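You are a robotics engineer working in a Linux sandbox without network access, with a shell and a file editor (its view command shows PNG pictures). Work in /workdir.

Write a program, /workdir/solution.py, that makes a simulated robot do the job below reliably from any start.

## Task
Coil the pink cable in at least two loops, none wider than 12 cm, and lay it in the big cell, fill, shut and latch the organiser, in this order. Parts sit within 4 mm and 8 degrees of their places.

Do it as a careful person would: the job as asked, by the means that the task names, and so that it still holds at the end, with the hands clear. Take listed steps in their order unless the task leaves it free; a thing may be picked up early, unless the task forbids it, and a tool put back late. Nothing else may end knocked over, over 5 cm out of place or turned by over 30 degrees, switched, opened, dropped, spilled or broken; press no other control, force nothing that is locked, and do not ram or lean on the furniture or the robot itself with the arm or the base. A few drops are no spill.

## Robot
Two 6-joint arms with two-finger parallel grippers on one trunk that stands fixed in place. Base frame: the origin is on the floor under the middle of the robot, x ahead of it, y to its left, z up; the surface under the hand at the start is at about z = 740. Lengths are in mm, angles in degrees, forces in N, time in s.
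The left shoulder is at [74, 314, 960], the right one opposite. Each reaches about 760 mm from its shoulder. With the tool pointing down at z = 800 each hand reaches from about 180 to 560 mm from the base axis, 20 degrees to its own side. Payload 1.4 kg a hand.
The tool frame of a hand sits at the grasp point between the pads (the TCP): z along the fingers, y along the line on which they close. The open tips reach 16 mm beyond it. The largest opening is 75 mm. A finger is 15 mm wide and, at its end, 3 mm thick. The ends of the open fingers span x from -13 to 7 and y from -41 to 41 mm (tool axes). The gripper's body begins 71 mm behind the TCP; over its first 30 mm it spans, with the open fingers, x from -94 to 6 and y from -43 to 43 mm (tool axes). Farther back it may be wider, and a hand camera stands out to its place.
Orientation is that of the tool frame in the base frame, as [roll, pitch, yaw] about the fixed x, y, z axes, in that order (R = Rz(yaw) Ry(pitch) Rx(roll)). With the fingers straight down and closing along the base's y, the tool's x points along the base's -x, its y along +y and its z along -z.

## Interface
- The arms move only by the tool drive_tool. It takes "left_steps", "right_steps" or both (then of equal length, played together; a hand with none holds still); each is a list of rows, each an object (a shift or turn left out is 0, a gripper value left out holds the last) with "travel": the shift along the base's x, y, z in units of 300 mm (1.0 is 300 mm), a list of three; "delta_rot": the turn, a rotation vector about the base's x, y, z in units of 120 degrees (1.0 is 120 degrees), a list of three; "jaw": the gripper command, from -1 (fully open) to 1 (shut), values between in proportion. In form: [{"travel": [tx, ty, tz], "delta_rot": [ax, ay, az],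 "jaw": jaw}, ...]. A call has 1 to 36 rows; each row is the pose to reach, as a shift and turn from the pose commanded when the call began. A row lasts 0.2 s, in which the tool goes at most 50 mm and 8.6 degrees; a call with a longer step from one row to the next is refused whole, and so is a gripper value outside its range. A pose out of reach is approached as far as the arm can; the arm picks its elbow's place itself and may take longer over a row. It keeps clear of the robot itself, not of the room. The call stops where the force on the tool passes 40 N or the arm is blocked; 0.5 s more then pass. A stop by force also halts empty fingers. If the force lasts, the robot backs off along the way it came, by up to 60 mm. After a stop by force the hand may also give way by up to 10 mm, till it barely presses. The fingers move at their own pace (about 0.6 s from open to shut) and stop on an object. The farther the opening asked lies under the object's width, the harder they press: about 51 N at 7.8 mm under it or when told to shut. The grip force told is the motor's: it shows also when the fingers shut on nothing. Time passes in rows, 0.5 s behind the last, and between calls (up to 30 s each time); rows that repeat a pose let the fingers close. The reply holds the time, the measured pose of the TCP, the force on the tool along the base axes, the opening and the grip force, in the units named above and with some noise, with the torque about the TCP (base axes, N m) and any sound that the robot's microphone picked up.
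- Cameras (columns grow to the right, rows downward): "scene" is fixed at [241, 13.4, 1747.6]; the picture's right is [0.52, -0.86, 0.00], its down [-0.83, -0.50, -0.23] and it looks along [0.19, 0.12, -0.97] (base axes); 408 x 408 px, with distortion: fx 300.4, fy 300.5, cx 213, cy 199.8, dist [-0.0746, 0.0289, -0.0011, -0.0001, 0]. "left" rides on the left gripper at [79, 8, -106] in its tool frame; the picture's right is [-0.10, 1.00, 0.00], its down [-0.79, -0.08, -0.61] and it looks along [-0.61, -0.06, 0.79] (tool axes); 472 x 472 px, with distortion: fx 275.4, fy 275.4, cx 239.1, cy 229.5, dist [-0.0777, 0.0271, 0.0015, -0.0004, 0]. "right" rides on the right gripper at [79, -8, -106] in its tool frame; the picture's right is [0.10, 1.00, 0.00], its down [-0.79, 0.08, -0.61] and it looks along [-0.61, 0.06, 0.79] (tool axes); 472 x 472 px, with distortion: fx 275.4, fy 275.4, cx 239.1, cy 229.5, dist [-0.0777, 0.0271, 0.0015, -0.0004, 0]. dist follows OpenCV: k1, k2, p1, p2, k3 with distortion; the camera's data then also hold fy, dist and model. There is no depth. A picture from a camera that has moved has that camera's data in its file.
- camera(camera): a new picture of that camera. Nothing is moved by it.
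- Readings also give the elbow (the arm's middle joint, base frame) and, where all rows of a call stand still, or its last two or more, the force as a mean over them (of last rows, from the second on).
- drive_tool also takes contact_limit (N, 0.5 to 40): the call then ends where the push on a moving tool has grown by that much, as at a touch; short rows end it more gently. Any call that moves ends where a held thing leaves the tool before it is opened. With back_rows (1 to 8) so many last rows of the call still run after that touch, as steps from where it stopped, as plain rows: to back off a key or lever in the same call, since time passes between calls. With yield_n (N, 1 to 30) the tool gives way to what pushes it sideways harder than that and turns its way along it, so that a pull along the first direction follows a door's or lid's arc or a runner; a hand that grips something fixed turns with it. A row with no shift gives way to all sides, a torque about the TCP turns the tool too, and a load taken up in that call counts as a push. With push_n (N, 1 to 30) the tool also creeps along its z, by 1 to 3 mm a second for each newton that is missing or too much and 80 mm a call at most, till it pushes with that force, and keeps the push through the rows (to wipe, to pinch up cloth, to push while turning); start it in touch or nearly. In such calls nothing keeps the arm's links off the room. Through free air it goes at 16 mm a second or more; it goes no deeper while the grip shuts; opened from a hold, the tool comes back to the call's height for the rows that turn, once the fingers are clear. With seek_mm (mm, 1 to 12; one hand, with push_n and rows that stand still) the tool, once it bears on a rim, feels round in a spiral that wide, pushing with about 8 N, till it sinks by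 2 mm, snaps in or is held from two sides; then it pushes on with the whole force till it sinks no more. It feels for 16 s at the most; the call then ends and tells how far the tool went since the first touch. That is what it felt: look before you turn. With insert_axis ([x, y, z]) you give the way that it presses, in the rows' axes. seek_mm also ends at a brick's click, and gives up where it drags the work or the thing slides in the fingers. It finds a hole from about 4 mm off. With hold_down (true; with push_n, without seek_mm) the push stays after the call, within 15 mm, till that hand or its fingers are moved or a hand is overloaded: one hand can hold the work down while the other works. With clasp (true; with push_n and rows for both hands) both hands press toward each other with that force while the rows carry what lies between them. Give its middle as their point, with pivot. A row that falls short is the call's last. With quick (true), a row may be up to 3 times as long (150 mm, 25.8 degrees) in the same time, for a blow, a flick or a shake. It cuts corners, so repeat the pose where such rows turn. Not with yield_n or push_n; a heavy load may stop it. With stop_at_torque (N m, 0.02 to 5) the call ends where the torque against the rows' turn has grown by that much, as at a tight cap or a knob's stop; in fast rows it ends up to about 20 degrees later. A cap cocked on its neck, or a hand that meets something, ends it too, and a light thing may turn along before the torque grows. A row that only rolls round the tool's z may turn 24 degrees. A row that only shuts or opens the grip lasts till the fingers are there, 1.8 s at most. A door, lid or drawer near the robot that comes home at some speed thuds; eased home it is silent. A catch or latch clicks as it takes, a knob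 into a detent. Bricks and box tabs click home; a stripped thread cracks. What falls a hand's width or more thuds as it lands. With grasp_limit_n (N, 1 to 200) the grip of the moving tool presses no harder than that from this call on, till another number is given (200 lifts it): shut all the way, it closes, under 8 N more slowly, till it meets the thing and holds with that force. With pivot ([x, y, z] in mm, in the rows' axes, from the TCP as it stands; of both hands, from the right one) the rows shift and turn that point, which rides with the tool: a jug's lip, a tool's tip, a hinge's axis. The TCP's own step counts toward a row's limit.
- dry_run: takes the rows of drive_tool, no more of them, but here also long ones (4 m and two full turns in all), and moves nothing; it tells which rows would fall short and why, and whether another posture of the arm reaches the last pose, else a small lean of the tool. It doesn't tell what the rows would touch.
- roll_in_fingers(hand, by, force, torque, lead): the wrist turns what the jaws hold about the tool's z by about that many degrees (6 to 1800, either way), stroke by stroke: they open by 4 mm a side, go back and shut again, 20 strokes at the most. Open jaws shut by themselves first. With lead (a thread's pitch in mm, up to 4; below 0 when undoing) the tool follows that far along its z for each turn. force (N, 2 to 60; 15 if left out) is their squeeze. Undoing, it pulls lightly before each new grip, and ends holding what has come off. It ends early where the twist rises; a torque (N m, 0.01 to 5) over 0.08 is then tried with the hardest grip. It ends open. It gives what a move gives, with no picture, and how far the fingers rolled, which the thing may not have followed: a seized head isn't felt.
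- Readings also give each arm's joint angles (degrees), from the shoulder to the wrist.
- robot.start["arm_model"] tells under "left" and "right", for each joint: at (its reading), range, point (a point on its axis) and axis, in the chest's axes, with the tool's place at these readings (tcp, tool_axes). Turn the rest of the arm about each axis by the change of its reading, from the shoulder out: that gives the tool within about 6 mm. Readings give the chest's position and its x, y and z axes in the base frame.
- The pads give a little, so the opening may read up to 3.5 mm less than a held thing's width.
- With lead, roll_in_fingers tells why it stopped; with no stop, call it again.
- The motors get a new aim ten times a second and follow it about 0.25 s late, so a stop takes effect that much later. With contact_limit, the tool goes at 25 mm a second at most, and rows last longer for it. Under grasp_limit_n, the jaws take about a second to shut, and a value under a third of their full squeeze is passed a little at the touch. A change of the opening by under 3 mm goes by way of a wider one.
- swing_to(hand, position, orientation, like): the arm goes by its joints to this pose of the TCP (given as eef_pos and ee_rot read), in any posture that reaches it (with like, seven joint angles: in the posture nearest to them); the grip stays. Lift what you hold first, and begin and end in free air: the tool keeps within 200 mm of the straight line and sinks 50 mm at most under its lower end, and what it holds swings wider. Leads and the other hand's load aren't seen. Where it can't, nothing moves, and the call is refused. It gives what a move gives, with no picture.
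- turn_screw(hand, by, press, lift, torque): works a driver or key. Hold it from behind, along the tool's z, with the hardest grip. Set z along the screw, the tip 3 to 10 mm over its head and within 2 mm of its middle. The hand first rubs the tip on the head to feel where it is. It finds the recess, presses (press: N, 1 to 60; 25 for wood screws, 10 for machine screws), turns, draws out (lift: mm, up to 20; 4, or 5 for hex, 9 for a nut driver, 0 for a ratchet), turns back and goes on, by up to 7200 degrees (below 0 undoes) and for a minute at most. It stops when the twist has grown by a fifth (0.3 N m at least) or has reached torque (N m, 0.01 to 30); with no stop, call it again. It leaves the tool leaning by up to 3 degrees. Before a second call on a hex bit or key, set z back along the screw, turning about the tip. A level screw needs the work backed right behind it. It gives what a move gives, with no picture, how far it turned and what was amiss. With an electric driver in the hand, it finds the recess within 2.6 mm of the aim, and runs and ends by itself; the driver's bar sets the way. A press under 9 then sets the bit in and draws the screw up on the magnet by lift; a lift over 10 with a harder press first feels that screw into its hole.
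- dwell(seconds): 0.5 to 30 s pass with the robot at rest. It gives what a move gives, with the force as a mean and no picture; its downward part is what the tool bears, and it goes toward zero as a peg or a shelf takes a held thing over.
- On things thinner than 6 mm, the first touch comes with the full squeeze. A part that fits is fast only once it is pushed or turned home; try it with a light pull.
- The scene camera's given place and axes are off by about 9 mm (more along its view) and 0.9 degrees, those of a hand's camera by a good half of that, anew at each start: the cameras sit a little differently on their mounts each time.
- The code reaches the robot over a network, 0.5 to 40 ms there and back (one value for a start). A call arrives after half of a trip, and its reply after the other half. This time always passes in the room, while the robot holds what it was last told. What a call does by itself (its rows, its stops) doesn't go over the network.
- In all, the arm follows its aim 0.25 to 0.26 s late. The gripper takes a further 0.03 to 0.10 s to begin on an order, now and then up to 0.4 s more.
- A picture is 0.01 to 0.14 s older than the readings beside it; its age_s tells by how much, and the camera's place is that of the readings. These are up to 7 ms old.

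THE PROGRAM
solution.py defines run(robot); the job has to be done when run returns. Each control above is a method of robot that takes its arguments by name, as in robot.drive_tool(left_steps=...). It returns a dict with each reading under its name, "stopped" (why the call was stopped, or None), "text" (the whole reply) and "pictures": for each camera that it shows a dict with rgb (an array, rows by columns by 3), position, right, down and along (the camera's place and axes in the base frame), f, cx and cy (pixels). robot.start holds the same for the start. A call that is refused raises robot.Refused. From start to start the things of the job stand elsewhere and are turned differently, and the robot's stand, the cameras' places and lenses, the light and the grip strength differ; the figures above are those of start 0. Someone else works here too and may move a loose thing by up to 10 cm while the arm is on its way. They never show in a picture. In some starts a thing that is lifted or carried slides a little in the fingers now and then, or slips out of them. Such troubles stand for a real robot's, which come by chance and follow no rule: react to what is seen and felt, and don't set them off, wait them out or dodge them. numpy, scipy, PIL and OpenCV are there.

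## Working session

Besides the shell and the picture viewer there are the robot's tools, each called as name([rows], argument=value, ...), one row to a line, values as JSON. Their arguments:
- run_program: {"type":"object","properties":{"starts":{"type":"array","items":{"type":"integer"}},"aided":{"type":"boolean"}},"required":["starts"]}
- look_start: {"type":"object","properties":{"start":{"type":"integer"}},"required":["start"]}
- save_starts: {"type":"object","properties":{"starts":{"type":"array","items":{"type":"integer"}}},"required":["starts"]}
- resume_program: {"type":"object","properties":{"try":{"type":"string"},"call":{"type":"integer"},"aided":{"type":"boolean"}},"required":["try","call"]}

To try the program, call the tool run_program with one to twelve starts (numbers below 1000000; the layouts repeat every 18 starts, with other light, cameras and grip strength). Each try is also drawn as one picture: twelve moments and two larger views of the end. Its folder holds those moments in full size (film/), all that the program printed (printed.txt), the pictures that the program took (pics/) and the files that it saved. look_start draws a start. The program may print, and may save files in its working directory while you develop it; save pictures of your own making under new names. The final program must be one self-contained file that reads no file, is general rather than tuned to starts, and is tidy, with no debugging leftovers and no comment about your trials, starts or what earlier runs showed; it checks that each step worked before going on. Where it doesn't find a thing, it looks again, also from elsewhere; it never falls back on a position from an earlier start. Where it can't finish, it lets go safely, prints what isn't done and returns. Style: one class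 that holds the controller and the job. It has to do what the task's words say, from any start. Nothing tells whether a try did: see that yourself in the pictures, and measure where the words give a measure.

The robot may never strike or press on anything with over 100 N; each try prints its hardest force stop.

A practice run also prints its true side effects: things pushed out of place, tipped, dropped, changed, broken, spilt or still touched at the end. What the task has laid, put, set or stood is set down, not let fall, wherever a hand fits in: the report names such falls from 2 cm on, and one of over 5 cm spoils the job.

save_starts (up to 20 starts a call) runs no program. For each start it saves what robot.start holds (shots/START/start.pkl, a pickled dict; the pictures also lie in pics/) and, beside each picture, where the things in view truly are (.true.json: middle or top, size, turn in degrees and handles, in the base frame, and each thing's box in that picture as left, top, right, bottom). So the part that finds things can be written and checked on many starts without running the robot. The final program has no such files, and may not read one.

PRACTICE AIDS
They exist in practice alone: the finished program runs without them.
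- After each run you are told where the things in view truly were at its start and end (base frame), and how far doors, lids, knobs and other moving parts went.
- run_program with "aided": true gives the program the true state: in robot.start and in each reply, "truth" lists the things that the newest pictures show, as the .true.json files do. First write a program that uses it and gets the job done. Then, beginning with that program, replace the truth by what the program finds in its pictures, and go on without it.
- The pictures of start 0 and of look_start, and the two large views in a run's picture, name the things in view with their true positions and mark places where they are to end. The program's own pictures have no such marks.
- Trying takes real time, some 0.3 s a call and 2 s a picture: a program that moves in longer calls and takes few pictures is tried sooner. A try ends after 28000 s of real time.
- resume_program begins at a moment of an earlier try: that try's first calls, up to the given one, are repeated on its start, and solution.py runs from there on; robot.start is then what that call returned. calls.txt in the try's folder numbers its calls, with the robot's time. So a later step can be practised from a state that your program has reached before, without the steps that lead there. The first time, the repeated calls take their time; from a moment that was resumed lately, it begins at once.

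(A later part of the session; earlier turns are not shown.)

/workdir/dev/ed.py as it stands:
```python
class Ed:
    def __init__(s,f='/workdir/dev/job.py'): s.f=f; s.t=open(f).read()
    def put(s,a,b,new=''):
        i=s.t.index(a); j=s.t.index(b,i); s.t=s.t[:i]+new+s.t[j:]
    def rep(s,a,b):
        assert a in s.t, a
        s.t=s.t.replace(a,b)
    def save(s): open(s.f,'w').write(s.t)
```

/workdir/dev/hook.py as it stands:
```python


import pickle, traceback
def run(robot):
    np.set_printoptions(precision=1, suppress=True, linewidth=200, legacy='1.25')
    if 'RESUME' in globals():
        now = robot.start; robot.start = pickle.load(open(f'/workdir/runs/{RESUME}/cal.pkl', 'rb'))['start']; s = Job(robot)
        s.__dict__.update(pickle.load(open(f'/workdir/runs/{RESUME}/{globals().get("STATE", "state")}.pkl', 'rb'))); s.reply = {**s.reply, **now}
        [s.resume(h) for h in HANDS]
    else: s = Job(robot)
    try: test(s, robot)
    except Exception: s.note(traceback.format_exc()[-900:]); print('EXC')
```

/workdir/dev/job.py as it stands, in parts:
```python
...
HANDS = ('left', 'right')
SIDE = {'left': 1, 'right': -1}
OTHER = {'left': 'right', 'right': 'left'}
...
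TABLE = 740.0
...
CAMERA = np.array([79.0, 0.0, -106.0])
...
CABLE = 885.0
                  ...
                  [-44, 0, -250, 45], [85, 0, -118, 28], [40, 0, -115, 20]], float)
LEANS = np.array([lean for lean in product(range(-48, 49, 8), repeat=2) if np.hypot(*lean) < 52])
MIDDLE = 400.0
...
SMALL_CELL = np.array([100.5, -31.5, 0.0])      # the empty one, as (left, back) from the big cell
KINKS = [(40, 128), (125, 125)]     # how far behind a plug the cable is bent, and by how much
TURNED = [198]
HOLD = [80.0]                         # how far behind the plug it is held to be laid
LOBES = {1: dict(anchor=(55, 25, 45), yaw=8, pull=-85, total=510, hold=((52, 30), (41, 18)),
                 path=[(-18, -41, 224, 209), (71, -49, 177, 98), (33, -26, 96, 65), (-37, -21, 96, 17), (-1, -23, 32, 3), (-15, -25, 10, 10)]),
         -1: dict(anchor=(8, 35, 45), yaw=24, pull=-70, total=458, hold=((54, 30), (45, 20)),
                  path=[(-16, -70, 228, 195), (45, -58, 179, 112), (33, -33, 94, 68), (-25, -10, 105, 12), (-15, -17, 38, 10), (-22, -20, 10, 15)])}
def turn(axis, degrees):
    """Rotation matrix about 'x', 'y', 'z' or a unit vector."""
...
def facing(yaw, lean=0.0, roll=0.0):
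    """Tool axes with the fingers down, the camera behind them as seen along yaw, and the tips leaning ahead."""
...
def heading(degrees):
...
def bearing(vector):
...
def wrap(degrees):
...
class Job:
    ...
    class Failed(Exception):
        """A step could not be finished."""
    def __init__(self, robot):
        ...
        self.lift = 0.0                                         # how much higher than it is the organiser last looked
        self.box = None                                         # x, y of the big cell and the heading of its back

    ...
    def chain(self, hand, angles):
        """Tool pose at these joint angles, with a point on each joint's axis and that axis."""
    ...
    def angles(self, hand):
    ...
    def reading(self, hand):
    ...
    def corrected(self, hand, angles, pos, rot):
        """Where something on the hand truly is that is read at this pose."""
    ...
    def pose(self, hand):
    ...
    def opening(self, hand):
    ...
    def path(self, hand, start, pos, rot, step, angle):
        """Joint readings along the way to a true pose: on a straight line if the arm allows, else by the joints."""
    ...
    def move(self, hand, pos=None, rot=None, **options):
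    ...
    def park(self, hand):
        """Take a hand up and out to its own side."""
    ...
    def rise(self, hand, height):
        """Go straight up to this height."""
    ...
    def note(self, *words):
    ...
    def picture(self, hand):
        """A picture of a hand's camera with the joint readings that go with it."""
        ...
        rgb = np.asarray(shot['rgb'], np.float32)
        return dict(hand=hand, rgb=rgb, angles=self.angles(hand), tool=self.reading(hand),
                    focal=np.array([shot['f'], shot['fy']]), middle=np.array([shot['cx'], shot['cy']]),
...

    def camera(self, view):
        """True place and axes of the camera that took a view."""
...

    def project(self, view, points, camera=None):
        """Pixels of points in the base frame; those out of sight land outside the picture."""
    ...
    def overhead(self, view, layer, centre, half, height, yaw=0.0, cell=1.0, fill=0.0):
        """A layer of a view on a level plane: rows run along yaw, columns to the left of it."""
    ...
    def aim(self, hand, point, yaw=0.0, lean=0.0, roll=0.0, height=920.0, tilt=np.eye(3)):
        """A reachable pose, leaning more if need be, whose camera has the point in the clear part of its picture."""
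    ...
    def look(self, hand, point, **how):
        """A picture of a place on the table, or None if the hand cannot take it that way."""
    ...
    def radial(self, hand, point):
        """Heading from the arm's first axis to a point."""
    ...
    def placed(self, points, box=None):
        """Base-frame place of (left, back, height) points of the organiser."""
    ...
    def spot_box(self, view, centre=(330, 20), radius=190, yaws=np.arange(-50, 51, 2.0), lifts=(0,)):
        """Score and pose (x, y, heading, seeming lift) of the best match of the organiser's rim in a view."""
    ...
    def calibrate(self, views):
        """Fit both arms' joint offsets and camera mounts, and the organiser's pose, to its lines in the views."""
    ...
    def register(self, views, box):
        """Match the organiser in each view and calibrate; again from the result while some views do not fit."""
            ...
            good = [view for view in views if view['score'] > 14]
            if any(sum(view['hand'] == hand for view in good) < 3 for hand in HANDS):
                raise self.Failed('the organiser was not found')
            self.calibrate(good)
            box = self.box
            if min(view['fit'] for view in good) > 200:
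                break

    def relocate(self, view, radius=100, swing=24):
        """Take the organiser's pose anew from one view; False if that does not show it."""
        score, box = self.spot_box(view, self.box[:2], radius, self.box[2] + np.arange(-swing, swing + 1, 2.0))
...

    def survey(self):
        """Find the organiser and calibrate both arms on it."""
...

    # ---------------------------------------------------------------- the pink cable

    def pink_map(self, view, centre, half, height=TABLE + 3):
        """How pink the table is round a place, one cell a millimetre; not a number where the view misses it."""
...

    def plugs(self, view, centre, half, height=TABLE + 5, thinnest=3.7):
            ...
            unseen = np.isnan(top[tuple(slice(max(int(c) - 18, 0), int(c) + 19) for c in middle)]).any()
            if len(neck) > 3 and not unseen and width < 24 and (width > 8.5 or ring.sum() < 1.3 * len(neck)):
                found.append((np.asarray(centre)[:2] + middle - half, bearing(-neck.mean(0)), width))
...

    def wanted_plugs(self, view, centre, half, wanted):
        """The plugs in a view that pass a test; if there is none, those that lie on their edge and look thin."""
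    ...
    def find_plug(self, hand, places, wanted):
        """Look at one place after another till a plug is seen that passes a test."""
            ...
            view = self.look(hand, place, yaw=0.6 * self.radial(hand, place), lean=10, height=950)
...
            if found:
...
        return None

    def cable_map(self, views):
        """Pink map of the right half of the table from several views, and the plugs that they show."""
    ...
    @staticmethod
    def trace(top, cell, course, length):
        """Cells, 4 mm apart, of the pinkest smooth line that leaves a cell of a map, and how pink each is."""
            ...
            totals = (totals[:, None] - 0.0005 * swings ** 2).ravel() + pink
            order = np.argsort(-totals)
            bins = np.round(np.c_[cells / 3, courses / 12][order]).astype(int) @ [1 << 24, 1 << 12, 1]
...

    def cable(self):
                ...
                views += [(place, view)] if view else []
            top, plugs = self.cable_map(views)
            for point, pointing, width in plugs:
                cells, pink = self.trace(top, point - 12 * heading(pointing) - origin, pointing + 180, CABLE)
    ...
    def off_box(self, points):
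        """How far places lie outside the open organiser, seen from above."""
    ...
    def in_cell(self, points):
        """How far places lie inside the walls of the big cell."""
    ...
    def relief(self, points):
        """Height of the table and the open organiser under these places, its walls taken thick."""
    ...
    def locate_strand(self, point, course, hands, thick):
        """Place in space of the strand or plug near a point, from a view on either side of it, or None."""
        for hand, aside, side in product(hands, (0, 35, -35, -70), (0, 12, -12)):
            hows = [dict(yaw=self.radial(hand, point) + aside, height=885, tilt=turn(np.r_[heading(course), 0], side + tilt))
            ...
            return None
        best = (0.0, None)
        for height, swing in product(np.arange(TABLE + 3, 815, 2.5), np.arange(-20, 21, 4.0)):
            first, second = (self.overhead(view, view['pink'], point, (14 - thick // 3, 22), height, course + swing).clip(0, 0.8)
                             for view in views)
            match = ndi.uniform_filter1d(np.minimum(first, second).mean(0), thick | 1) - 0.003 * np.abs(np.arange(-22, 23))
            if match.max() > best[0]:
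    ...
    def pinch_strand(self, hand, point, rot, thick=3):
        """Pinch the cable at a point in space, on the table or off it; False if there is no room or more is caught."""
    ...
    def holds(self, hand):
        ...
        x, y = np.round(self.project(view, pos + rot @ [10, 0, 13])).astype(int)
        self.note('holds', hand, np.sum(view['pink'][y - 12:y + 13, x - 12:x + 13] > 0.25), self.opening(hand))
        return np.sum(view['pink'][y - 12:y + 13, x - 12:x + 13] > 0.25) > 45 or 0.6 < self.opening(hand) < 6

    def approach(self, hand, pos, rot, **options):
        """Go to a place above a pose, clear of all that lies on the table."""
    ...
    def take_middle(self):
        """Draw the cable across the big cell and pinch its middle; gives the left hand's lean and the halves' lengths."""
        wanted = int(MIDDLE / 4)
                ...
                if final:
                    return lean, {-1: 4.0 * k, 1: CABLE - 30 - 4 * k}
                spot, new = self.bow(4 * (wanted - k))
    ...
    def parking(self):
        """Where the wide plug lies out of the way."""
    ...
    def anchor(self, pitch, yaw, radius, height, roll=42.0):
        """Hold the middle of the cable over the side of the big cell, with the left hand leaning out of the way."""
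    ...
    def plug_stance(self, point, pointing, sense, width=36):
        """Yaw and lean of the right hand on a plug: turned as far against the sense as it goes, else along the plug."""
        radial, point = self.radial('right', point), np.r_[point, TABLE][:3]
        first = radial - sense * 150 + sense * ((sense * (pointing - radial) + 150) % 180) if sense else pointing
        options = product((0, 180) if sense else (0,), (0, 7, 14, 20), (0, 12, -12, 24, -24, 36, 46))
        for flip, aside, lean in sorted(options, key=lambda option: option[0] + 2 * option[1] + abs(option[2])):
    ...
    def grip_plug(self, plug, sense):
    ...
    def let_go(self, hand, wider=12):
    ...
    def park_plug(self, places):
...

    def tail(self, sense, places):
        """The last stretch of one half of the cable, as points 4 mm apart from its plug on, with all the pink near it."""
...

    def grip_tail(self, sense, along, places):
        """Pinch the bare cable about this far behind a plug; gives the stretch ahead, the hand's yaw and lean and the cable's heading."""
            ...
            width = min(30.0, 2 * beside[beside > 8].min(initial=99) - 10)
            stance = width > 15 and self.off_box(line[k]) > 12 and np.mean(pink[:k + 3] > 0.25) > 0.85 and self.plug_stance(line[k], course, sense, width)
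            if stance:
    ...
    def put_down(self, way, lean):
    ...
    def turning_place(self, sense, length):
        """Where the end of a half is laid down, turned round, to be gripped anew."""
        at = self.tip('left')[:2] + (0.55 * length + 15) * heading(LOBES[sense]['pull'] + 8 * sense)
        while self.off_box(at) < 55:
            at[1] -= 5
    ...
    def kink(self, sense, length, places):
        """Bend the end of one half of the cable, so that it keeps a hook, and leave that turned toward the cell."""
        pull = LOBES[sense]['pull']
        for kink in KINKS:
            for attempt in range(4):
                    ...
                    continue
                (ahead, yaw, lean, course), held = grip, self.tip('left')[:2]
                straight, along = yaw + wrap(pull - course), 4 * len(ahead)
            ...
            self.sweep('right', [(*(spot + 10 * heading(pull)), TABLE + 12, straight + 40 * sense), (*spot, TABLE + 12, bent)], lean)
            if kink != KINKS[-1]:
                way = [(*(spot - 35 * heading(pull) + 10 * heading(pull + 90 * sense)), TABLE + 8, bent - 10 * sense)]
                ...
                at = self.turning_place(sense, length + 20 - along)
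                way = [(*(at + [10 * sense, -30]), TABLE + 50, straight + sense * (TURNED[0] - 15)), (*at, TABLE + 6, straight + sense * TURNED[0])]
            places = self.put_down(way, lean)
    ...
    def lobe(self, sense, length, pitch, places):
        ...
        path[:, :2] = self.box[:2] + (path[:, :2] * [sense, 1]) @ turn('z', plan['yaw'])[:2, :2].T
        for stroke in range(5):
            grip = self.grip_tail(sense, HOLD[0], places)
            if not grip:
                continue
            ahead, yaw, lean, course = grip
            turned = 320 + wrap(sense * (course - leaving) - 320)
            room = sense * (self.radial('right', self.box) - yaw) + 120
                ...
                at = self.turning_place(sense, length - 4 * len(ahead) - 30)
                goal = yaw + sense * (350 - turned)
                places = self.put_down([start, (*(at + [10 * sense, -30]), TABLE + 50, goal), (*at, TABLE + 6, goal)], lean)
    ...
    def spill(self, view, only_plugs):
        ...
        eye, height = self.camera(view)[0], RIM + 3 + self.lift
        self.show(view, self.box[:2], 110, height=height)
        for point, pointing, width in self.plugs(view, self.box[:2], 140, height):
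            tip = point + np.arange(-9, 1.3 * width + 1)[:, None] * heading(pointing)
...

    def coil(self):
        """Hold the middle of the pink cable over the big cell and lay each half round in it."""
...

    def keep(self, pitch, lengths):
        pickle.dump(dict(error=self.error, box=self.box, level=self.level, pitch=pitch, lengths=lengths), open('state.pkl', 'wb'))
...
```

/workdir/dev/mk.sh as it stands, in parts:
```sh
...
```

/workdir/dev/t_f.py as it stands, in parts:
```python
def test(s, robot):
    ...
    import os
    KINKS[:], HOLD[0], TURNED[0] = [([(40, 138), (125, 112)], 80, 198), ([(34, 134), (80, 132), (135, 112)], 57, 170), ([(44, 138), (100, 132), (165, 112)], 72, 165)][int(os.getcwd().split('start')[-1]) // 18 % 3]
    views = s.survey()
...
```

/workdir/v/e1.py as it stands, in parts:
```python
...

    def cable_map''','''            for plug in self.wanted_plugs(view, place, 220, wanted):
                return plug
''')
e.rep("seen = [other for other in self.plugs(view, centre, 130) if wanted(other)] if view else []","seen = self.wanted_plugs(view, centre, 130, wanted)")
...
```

View /workdir/v/a.png

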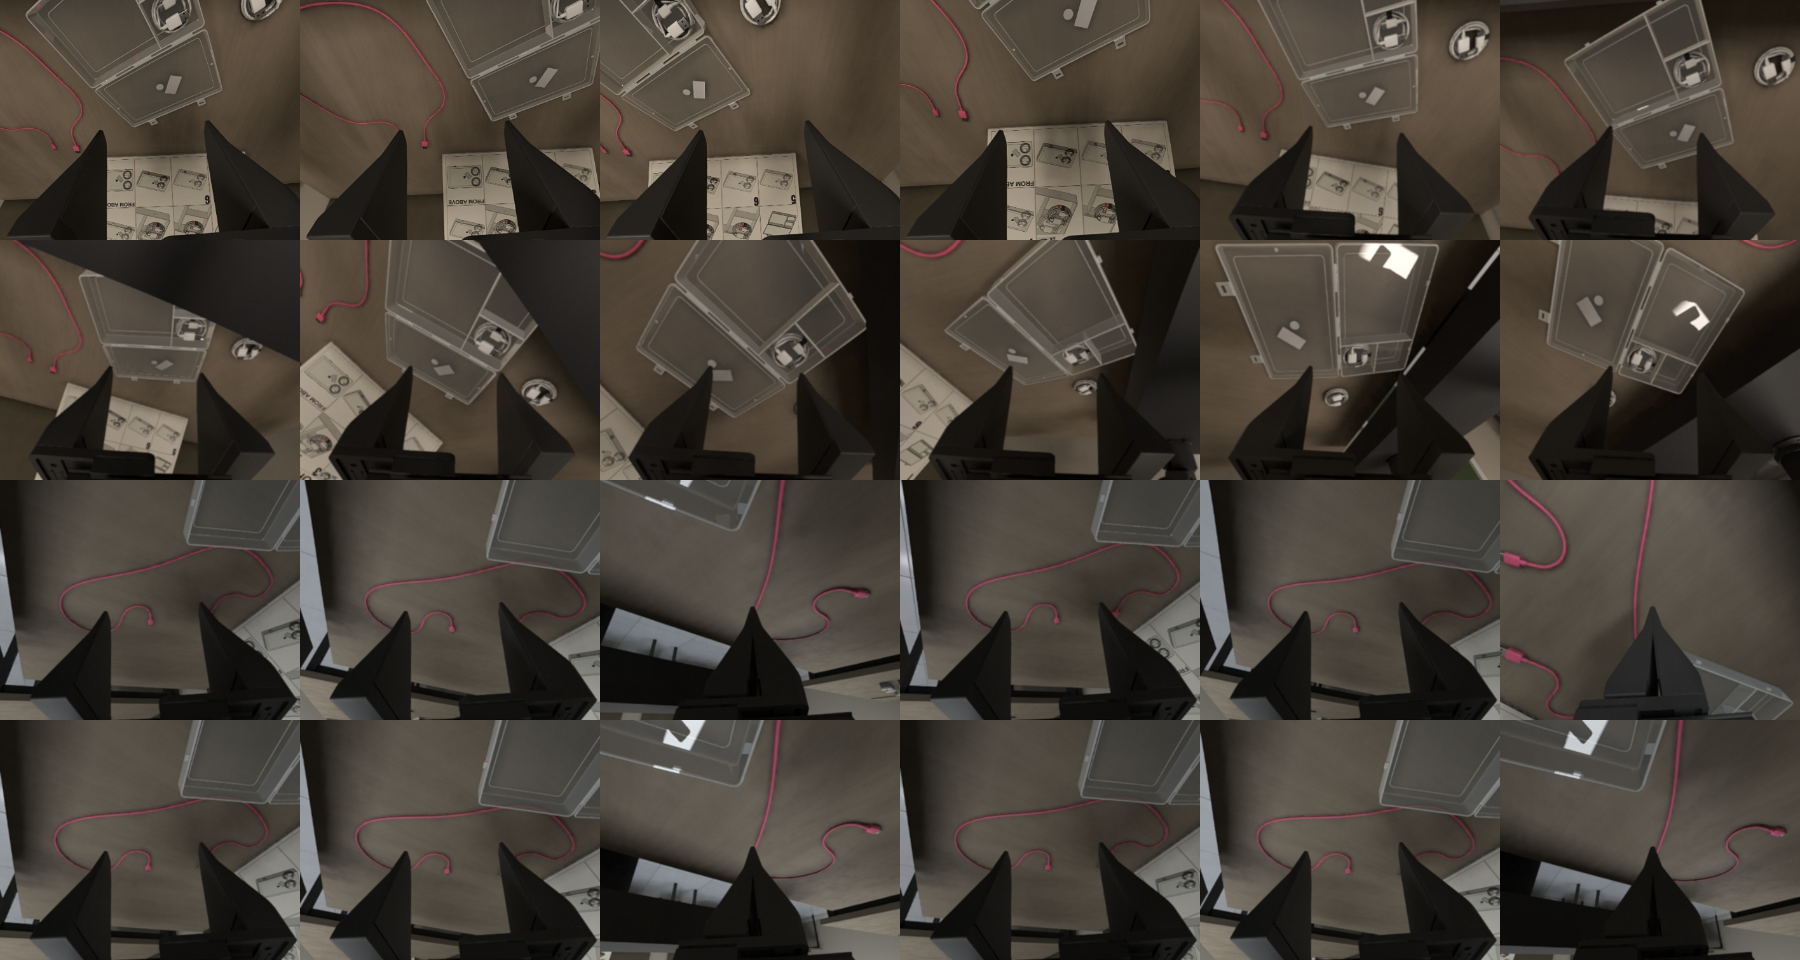

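```bash
cd /workdir
cat > v/e2.py <<'P'
import sys; sys.path.insert(0,'dev')
from ed import Ed
e=Ed()
e.put("KINKS = [","LOBES = {","""HOLD = 80.0                         # how far behind the plug the cable is held to be laid
""")
e.rep("LOBES = {1: dict(anchor=(55, 25, 45), yaw=8, pull=-85, total=510,","LOBES = {1: dict(kinks=((40, 138), (125, 112)), turn=195, drop=-77,\n                 anchor=(55, 25, 45), yaw=8, pull=-85, total=510,")
e.rep("-1: dict(anchor=(8, 35, 45),","-1: dict(kinks=((40, 138), (125, 122)), turn=178, drop=-86,\n                  anchor=(8, 35, 45),")
e.rep("        self.box = None  ","        self.kinks = {1: [], -1: []}                            # where each half of the pink cable has been bent\n        self.laid = False                                       # whether its first half has been laid\n        self.box = None  ")
e.put("        return dict(hand=hand, rgb=rgb","    def camera(self","""        view = dict(hand=hand, rgb=rgb, angles=self.angles(hand), tool=self.reading(hand),
                    focal=np.array([shot['f'], shot['fy']]), middle=np.array([shot['cx'], shot['cy']]),
                    dist=np.array(shot['dist'], float), pos=np.array(shot['position'], float),
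                    rot=np.array([shot['right'], shot['down'], shot['along']], float).T,
                    pink=3 * (rgb @ np.float32([1, -1.5, 0.5])) / (rgb.sum(2) + 30),
                    bright=np.log(cv2.GaussianBlur(0.6 * rgb[..., 2] + 0.4 * rgb[..., 1], (0, 0), 0.7) + 25))
        pos, rot = self.pose(hand)
        for side in (-1, 1) if self.opening(hand) > 70 else ():
            cv2.fillConvexPoly(view['pink'], np.int32(self.project(view, pos + FINGER * [1, side, 1] @ rot.T)), np.nan)
        return view

""")
e.rep("LEANS = np","FINGER = np.array([[7, 39, 16], [7, 66, -40], [7, 70, -60], [-60, 38, -60], [-9, 38, 14]], float)\nLEANS = np")
e.put("    def survey(self)","    # ---------------------------------------------------------------- the pink cable",'''    def search_box(self):
        """A first guess at the organiser's pose."""
        for hand in HANDS:
            for point in ((300, 50), (370, 60), (310, -60), (310, 180), (450, 0)):
                view = self.look(hand, point, lean=10, height=960)
                score, found = self.spot_box(view) if view else (0, None)
                if score > 20:
                    return found
            self.park(hand)
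        raise self.Failed('the organiser was not found')

    def survey(self):
        """Find the organiser and calibrate both arms on it."""
        for higher in (0, 25, -15):
            for hand in sorted(HANDS, key=lambda h: -SIDE[h] * self.pose(h)[0][1]):
                self.park(hand)
            views, box = [], self.search_box()
            middle = self.placed([30, 25, TABLE], box)
            for hand, side in SIDE.items():
                self.park(OTHER[hand])
                for swing, lean, roll, height in ((70, 0, 0, 930), (45, 20, 0, 940), (20, 0, 18, 890), (0, 0, 0, 870),
                                                  (-10, 25, 0, 900), (-45, 0, -12, 910), (-70, 0, 0, 930)):
                    views.append(self.look(hand, middle, yaw=self.radial(hand, middle) + side * swing, lean=lean,
                                           roll=side * roll, height=height + higher))
            self.park('right')
            views = list(filter(None, views))
            if self.register(views, box):
                self.target = {hand: self.chain(hand, self.aims[hand] + self.error[hand][:6])[:2] for hand in HANDS}
                self.note('box', self.box, [(round(view['score']), view.get('fit')) for view in views], *self.error.values())
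                return views
            self.error = {hand: np.zeros(12) for hand in HANDS}
        raise self.Failed('the arms could not be calibrated on the organiser')

''')
e.put("            if any(sum(view['hand'] == hand for view in good) < 3","    def relocate","""            if any(sum(view['hand'] == hand for view in good) < 3 for hand in HANDS):
                return False
            self.calibrate(good)
            box = self.box
            if min(view['fit'] for view in good) > 200:
                break
        return np.median([view['fit'] for view in good]) > 150

""")
e.rep("(width > 8.5 or ring.sum()","(width > 10.4 or ring.sum()")
e.rep("""            found = self.wanted_plugs(view, place, 220, wanted)
            if found:
                return min(found, key=lambda plug: np.linalg.norm(plug[0] - place))
""","""            for plug in self.wanted_plugs(view, place, 220, wanted):
                return plug
""")
e.put("    def trace(top","            order = np.argsort",'''    def trace(top, cell, course, length, corners=None):
        """Cells, 4 mm apart, of the pinkest smooth line from a cell of a map, and how pink each is; it may have corners."""
        score = ndi.gaussian_filter(np.clip(np.nan_to_num(top, nan=0.35), 0, 0.7), 1.0)
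        swings = np.arange(-21, 22, 3.5)
        cells, courses, totals, steps = np.array([cell], float), np.array([course], float), np.zeros(1), []
        for along in np.arange(4, length, 4):
            stiff = corners is not None and np.abs(np.array(corners) - along).min() > 15
            courses = (courses[:, None] + swings).ravel()
            cells = np.repeat(cells, len(swings), 0) + 4 * heading(courses).T
            pink = ndi.map_coordinates(score, cells.T, order=1)
            totals = (totals[:, None] - (0.003 if stiff else 0.0005) * swings ** 2).ravel() + pink - 0.8 * (pink < 0.15)
''')
e.rep("            top, plugs = self.cable_map(views)\n","            if views and len(views) <= 4:\n                self.relocate(views[0][1])\n            top, plugs = self.cable_map(views)\n")
e.put("        for hand, aside, side in product(hands","        best = (0.0, None)\n        for height, swing",'''        across = np.r_[heading(course + 90), 0]
        for side, hand, aside in product((0, 12, -12, 24, -24), hands, (0, 35, -35, -70, 70)):
            goals = [self.aim(hand, point, yaw=self.radial(hand, point) + aside, height=885,
                              tilt=turn(np.r_[heading(course), 0], side + tilt)) for tilt in (-15, 15)]
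            if all(goals) and abs(np.subtract(*(pos + rot @ CAMERA for pos, rot in goals)) @ across) > 95:
                break
        else:
            return self.note('no stereo')
        views = []
        for goal in goals:
            self.move(hand, *goal, jaw=75, hold=1)
            views.append(self.picture(hand))
        if hand != hands[0]:
            self.park(hand)
''')
e.rep("np.minimum(first, second).mean(0), thick | 1)","np.nan_to_num(np.fmin(first, second)).mean(0), thick | 1)")
e.put("        self.note('holds'","    def approach","""        width = 2 * ndi.distance_transform_edt(view['pink'][y - 20:y + 21, x - 20:x + 21] > 0.3)[8:-8, 8:-8]
        self.note('holds', hand, round(width.max(), 1), np.sum(width > 6.5), self.opening(hand))
        return np.sum(width > 6.5) > 12 or 0.6 < self.opening(hand) < 6

""")
e.rep("gives the left hand's lean and the halves' lengths.","gives the left hand's lean, the cable and that point of it.")
e.rep("return lean, {-1: 4.0 * k, 1: CABLE - 30 - 4 * k}","return lean, line, k")
e.rep("first = radial - sense * 150 + sense * ((sense * (pointing - radial) + 150) % 180) if sense else pointing","""most = 162 if width <= 30 else 140
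        first = radial - sense * most + sense * ((sense * (pointing - radial) + most) % 180) if sense else pointing""")
e.rep("(0, 7, 14, 20), (0, 12, -12, 24, -24, 36, 46))","range(0, most - 112, 7), (0, 12, -12, 24, -24, 36, 46))")
e.put("    def tail(self","    def grip_tail",'''    def draw_aside(self, line, length):
        """Draw the small plug away from the wide one, by the cable behind it."""
        if min(np.linalg.norm(line[-1] - place) for place in (line[0], self.parking())) > 130:
            return
        for k in (-30, -40, -22):
            course = bearing(line[k + 3] - line[k - 3])
            point = self.locate_strand(line[k], course, ['right'], 3)
            stance = point is not None and self.plug_stance(point[:2], course, 0, 27)
            if stance and self.pinch_strand('right', np.r_[point[:2], TABLE + 2], facing(*stance[:2])):
                spot = self.tip('left')[:2] + (length + 4 * k - 45) * heading(-88)
                self.put_down([(*point[:2], TABLE + 25, stance[0]), (*spot, TABLE + 25, -45), (*spot, TABLE + 6, -45)], stance[1])
                return

    def end_test(self, sense):
        """A test for the plug of one half of the cable, while that is not yet in the big cell."""
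        return lambda plug: self.in_cell(plug[0]) < 0 and (sense < 0 or plug[2] < 14)

    def straighten(self, sense, length, places):
        """Draw one half of the cable out by its plug; gives where to look for that."""
        plug = self.find_plug('right', places, self.end_test(sense))
        grip = plug and self.grip_plug(plug, -sense)
        self.note('straighten', grip)
        if not grip:
            return places
        (yaw, lean, pointing), pull, kinks = grip, LOBES[sense]['pull'], len(self.kinks[sense])
        spot = self.tip('left')[:2] + (length - 50 - 45 * kinks) * heading(pull)
        goal = yaw - sense * (wrap(sense * (pointing - pull) - 80 * kinks - 20) + 70)
        return self.put_down([(*plug[0], TABLE + 70, yaw), (*spot, TABLE + 60, goal), (*spot, TABLE + 7, goal)], lean) + places

    def tail(self, sense, places):
        """The last stretch of one half of the cable, as points 4 mm apart from its plug on, with all the pink near it."""
        plug = self.find_plug('right', places, self.end_test(sense))
        if plug is None:
            return None
        centre = plug[0] - 35 * heading(plug[1])
        yaw = 0.6 * self.radial('right', centre)
        view = self.look('right', centre - 45 * heading(yaw), yaw=yaw, height=915)
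        seen = self.wanted_plugs(view, centre, 130, self.end_test(sense))
        if not seen:
            return None
        point, pointing, _ = min(seen, key=lambda other: np.linalg.norm(other[0] - plug[0]) - 5 * other[2])
        top = self.pink_map(view, centre, 180, TABLE + 2)
        cells, pink = self.trace(top, point - 12 * heading(pointing) - centre + 180, pointing + 180, 170, [0] + self.kinks[sense])
        self.show(view, centre, 180, cells)
        return cells + centre - 180, pink, np.argwhere(np.nan_to_num(top) > 0.3) + centre - 180

''')
e.rep("np.mean(pink[:k + 3] > 0.25) > 0.85 and self.plug_stance","pink[k] > 0.38 and np.mean(pink[:k + 3] > 0.25) > 0.85 and self.plug_stance")
e.rep("""heading(LOBES[sense]['pull'] + 8 * sense)
        while self.off_box(at) < 55:""","""heading(LOBES[sense]['drop'])
        while self.off_box(at) < 70:""")
e.put("        pull = LOBES[sense]['pull']\n        for kink in KINKS","                (ahead, yaw","""        plan, pull = LOBES[sense], LOBES[sense]['pull']
        for kink in plan['kinks'][len(self.kinks[sense]):]:
            for attempt in range(5):
                grip = self.grip_tail(sense, kink[0], places)
                if not grip:
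                    places = self.straighten(sense, length, places) if attempt % 2 else places
                    continue
""")
e.rep("            if kink != KINKS[-1]:","            self.kinks[sense].append(along + 5)\n            if kink != plan['kinks'][-1]:")
e.rep("(TURNED[0] - 15)","(plan['turn'] - 15)"); e.rep("TURNED[0]","plan['turn']"); e.rep("HOLD[0]","HOLD")
e.rep("""        for stroke in range(5):
            grip = self.grip_tail(sense, HOLD, places)
            if not grip:
""","""        for stroke in range(7):
            grip = self.grip_tail(sense, HOLD, places)
            if not grip:
                places = self.straighten(sense, length, places) if stroke % 2 else places
""")
e.rep("turned = 320 + wrap(sense * (course - leaving) - 320)","turned = 250 + wrap(sense * (course - leaving) - 250)")
e.rep("goal = yaw + sense * (350 - turned)","goal = yaw + sense * (plan['total'] - 185 - turned)")
e.put("    def coil(self)","    def keep(",'''    def wind(self):
        """Hold the middle of the pink cable over the big cell and lay each half round in it."""
        pitch, line, middle = self.take_middle()
        lengths = {-1: 4.0 * middle, 1: CABLE - 30 - 4 * middle}
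        if not self.laid:
            self.draw_aside(line, lengths[1])
            self.park('right')
        self.anchor(pitch, *LOBES[1]['anchor'])
        self.park_plug([self.box[:2] + place for place in ([130, -220], [150, -130], [150, -400], [0, -330])])
        self.keep(pitch, lengths)
        places = [self.box[:2] + place for place in ([70, -300], [100, -200], [0, -380], [150, -400], [100, -50])]
        if not self.laid or self.find_plug('right', places, self.end_test(1)):
            self.lobe(1, lengths[1], pitch, places)
            self.laid = True
            self.tuck(only_plugs=True)
        self.lobe(-1, lengths[-1], pitch, [self.parking()] + places)
        self.park('right')
        self.anchor(pitch, 24, 44, 30, 12)
        self.anchor(pitch, 24, 46, 12, 12)
        self.let_go('left')
        self.park('left')

    def coil(self):
        """Coil the pink cable in the big cell."""
        for attempt in range(3):
            try:
                self.wind()
            except self.Failed as trouble:
                self.note('AGAIN', trouble)
                self.release()
                continue
            if self.tuck():
                return
        raise self.Failed('the pink cable does not lie coiled in the big cell')

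    def release(self):
        """Set down what the hands hold, and take them away."""
        for hand in HANDS[::-1]:
            if self.opening(hand) < 20:
                tip = self.tip(hand)
                self.rise(hand, self.target[hand][0][2] - max(0, tip[2] - self.relief(tip) - 18))
                self.let_go(hand)
            self.park(hand)

''')
e.rep("        self.show(view, self.box[:2], 110, height=height)\n","        self.show(view, self.box[:2], 110, height=height); cv2.imwrite('cellB.png' if only_plugs else 'cell.png', np.uint8(np.clip(1.3 * self.overhead(view, view['rgb'][..., ::-1].copy(), self.box[:2], 85, 749 + self.lift, self.box[2], 0.5), 0, 255))[::-1, ::-1])\n")
e.save()
P
python v/e2.py && sed -i '/KINKS/d;/import os/d' dev/t_f.py && sh dev/mk.sh t_f && python - <<'P'
import sys; sys.path.insert(0,'dev')
from off import *
s,d=load('067_start29'); w=d['views'][0]; pos,rot=s.corrected('left',w['angles'],*w['tool']); x,y=np.round(s.project(w,pos+rot@[10,0,13])).astype(int)
def test(f,x,y):
    v=fileview(f); width=2*ndi.distance_transform_edt(v['pink'][y-20:y+21,x-20:x+21]>.3)[8:-8,8:-8]; return round(width.max(),1),int(np.sum(width>6.5))
print([test(f'runs/067_start29/pics/{n}_left.png',x,y) for n in ('106','182','208')])
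from pics import at
for run,t in (('067_start3',127.1),('067_start3',158.9),('067_start18',217.7),('067_start18',281.2)):
    s,d=load(run); w=d['views'][0]; pos,rot=s.corrected('left',w['angles'],*w['tool']); x,y=np.round(s.project(w,pos+rot@[10,0,13])).astype(int); print(run,test(at(run,t)[1],x,y))
ims=[]
for w in (d['views'][0],d['views'][-1]):
    im=np.uint8(w['rgb'][...,::-1]).copy(); pos,rot=s.corrected(w['hand'],w['angles'],*w['tool'])
    for side in (-1,1): cv2.polylines(im,[np.int32(s.project(w,pos+FINGER*[1,side,1]@rot.T))],True,(0,255,0))
    ims.append(im)
p=np.zeros((9,9),np.float32); cv2.fillConvexPoly(p,np.int32([[1,1],[5,1],[5,5]]),np.nan); print(np.isnan(p).sum())
c=[]
for n in (12,4,19):
    f=sorted(glob.glob(f'runs/067_start{n}/pics/*right.png')); t=[float(l.split()[0]) for l in open(f'runs/067_start{n}/log.txt') if 'COILED' in l][0]
    c.append(cv2.imread(at(f'067_start{n}',t,'right')[1])[:236,100:414])
cv2.imwrite('v/a.png',np.vstack([np.hstack(ims)[:,:942],np.hstack(c)]))
P
```

```text
[(6.0, 0), (6.0, 0), (6.3, 0)]
067_start3 (10.0, 59)
067_start3 (10.0, 41)
067_start18 (8.9, 43)
067_start18 (12.6, 98)
15
```

View /workdir/v/a.png

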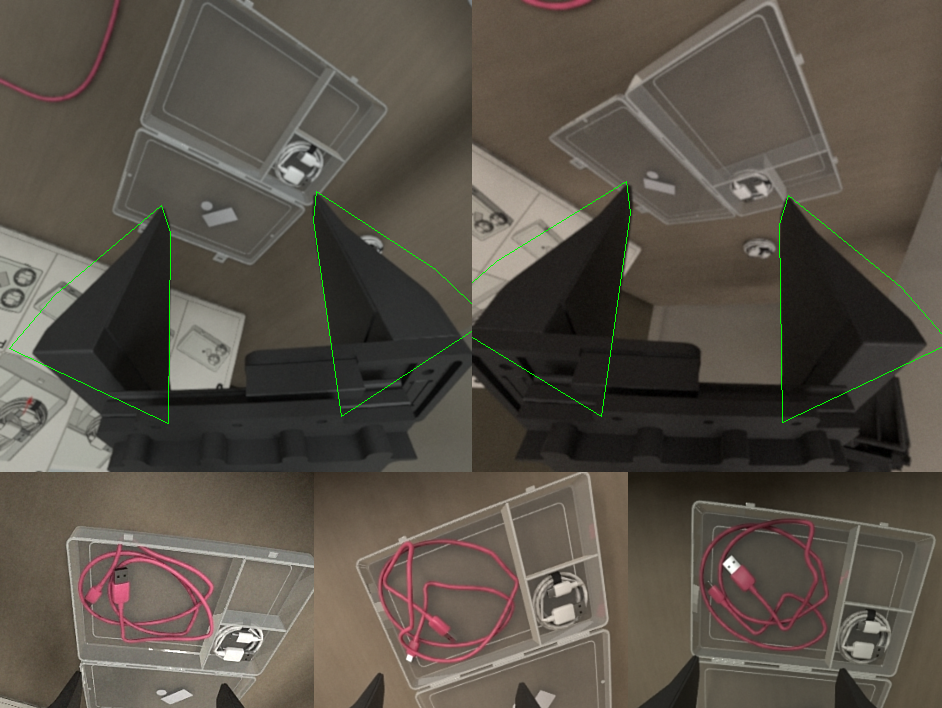

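```bash
cd /workdir && sed -i 's/\[7, 66, -40\], \[7, 70, -60\]/[7, 55, -40], [7, 60, -60]/' dev/job.py && sh dev/mk.sh t_f && cat > dev/s.sh <<'P'
cd /workdir; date; for d in runs/$1_*; do echo "${d#runs/} tuck $(grep -c ' tuck' $d/log.txt) again $(grep -c AGAIN $d/log.txt) straighten $(grep -c straighten $d/log.txt) short $(grep -c 'short:' $d/log.txt) turned $(grep -o 'turned [0-9]*' $d/log.txt | cut -c8- | tr '\n' ' ') $(grep -e COILED $d/log.txt) $(grep -v '^$' $d/log.txt | tail -1 | cut -c1-100)"; done
python - $1 <<'Q'
import cv2,numpy as np,glob,sys
ims=[]
for d in sorted(glob.glob(f'runs/{sys.argv[1]}_start*')):
    im=[cv2.imread(f'{d}/{n}.png') for n in ('cellB','cell')]; im=np.vstack([np.zeros((300,300,3),np.uint8) if i is None else cv2.resize(np.uint8(np.clip(i*(105/i.mean()),0,255)),(300,300),interpolation=cv2.INTER_AREA) for i in im])
    cv2.putText(im,d[14:],(4,18),0,.6,(0,255,255),2); cv2.circle(im,(150,450),106,(0,255,0),1); ims.append(im)
ims+=[ims[0]*0]*(-len(ims)%6)
cv2.imwrite('v/a.png',np.vstack([np.hstack(ims[k:k+6]) for k in range(0,len(ims),6)]))
Q
P
cat > dev/t.sh <<'P'
cd /workdir; r=$1; shift; for n in "$@"; do echo "== $n"; grep -v -e ' pinch [lr]' -e '^  ' -e 'sweep \[\]' -e ' box ' -e relocate -e ' plug ' -e ' spy' runs/${r}_start$n/log.txt | sed 's/, /,/g; s/  */ /g; s/array//g' | cut -c1-${W:-100} | tail -${N:-25}; done
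python - $r "$@" <<'Q'
import cv2,numpy as np,sys
I=[cv2.imread(f'runs/{sys.argv[1]}_start{n}/tiles.png') for n in sys.argv[2:]]
cv2.imwrite('v/a.png',np.vstack([np.vstack([i,np.full((4,i.shape[1],3),255,np.uint8)]) for i in I if i is not None]))
Q
P
```

```text
(no output)
```

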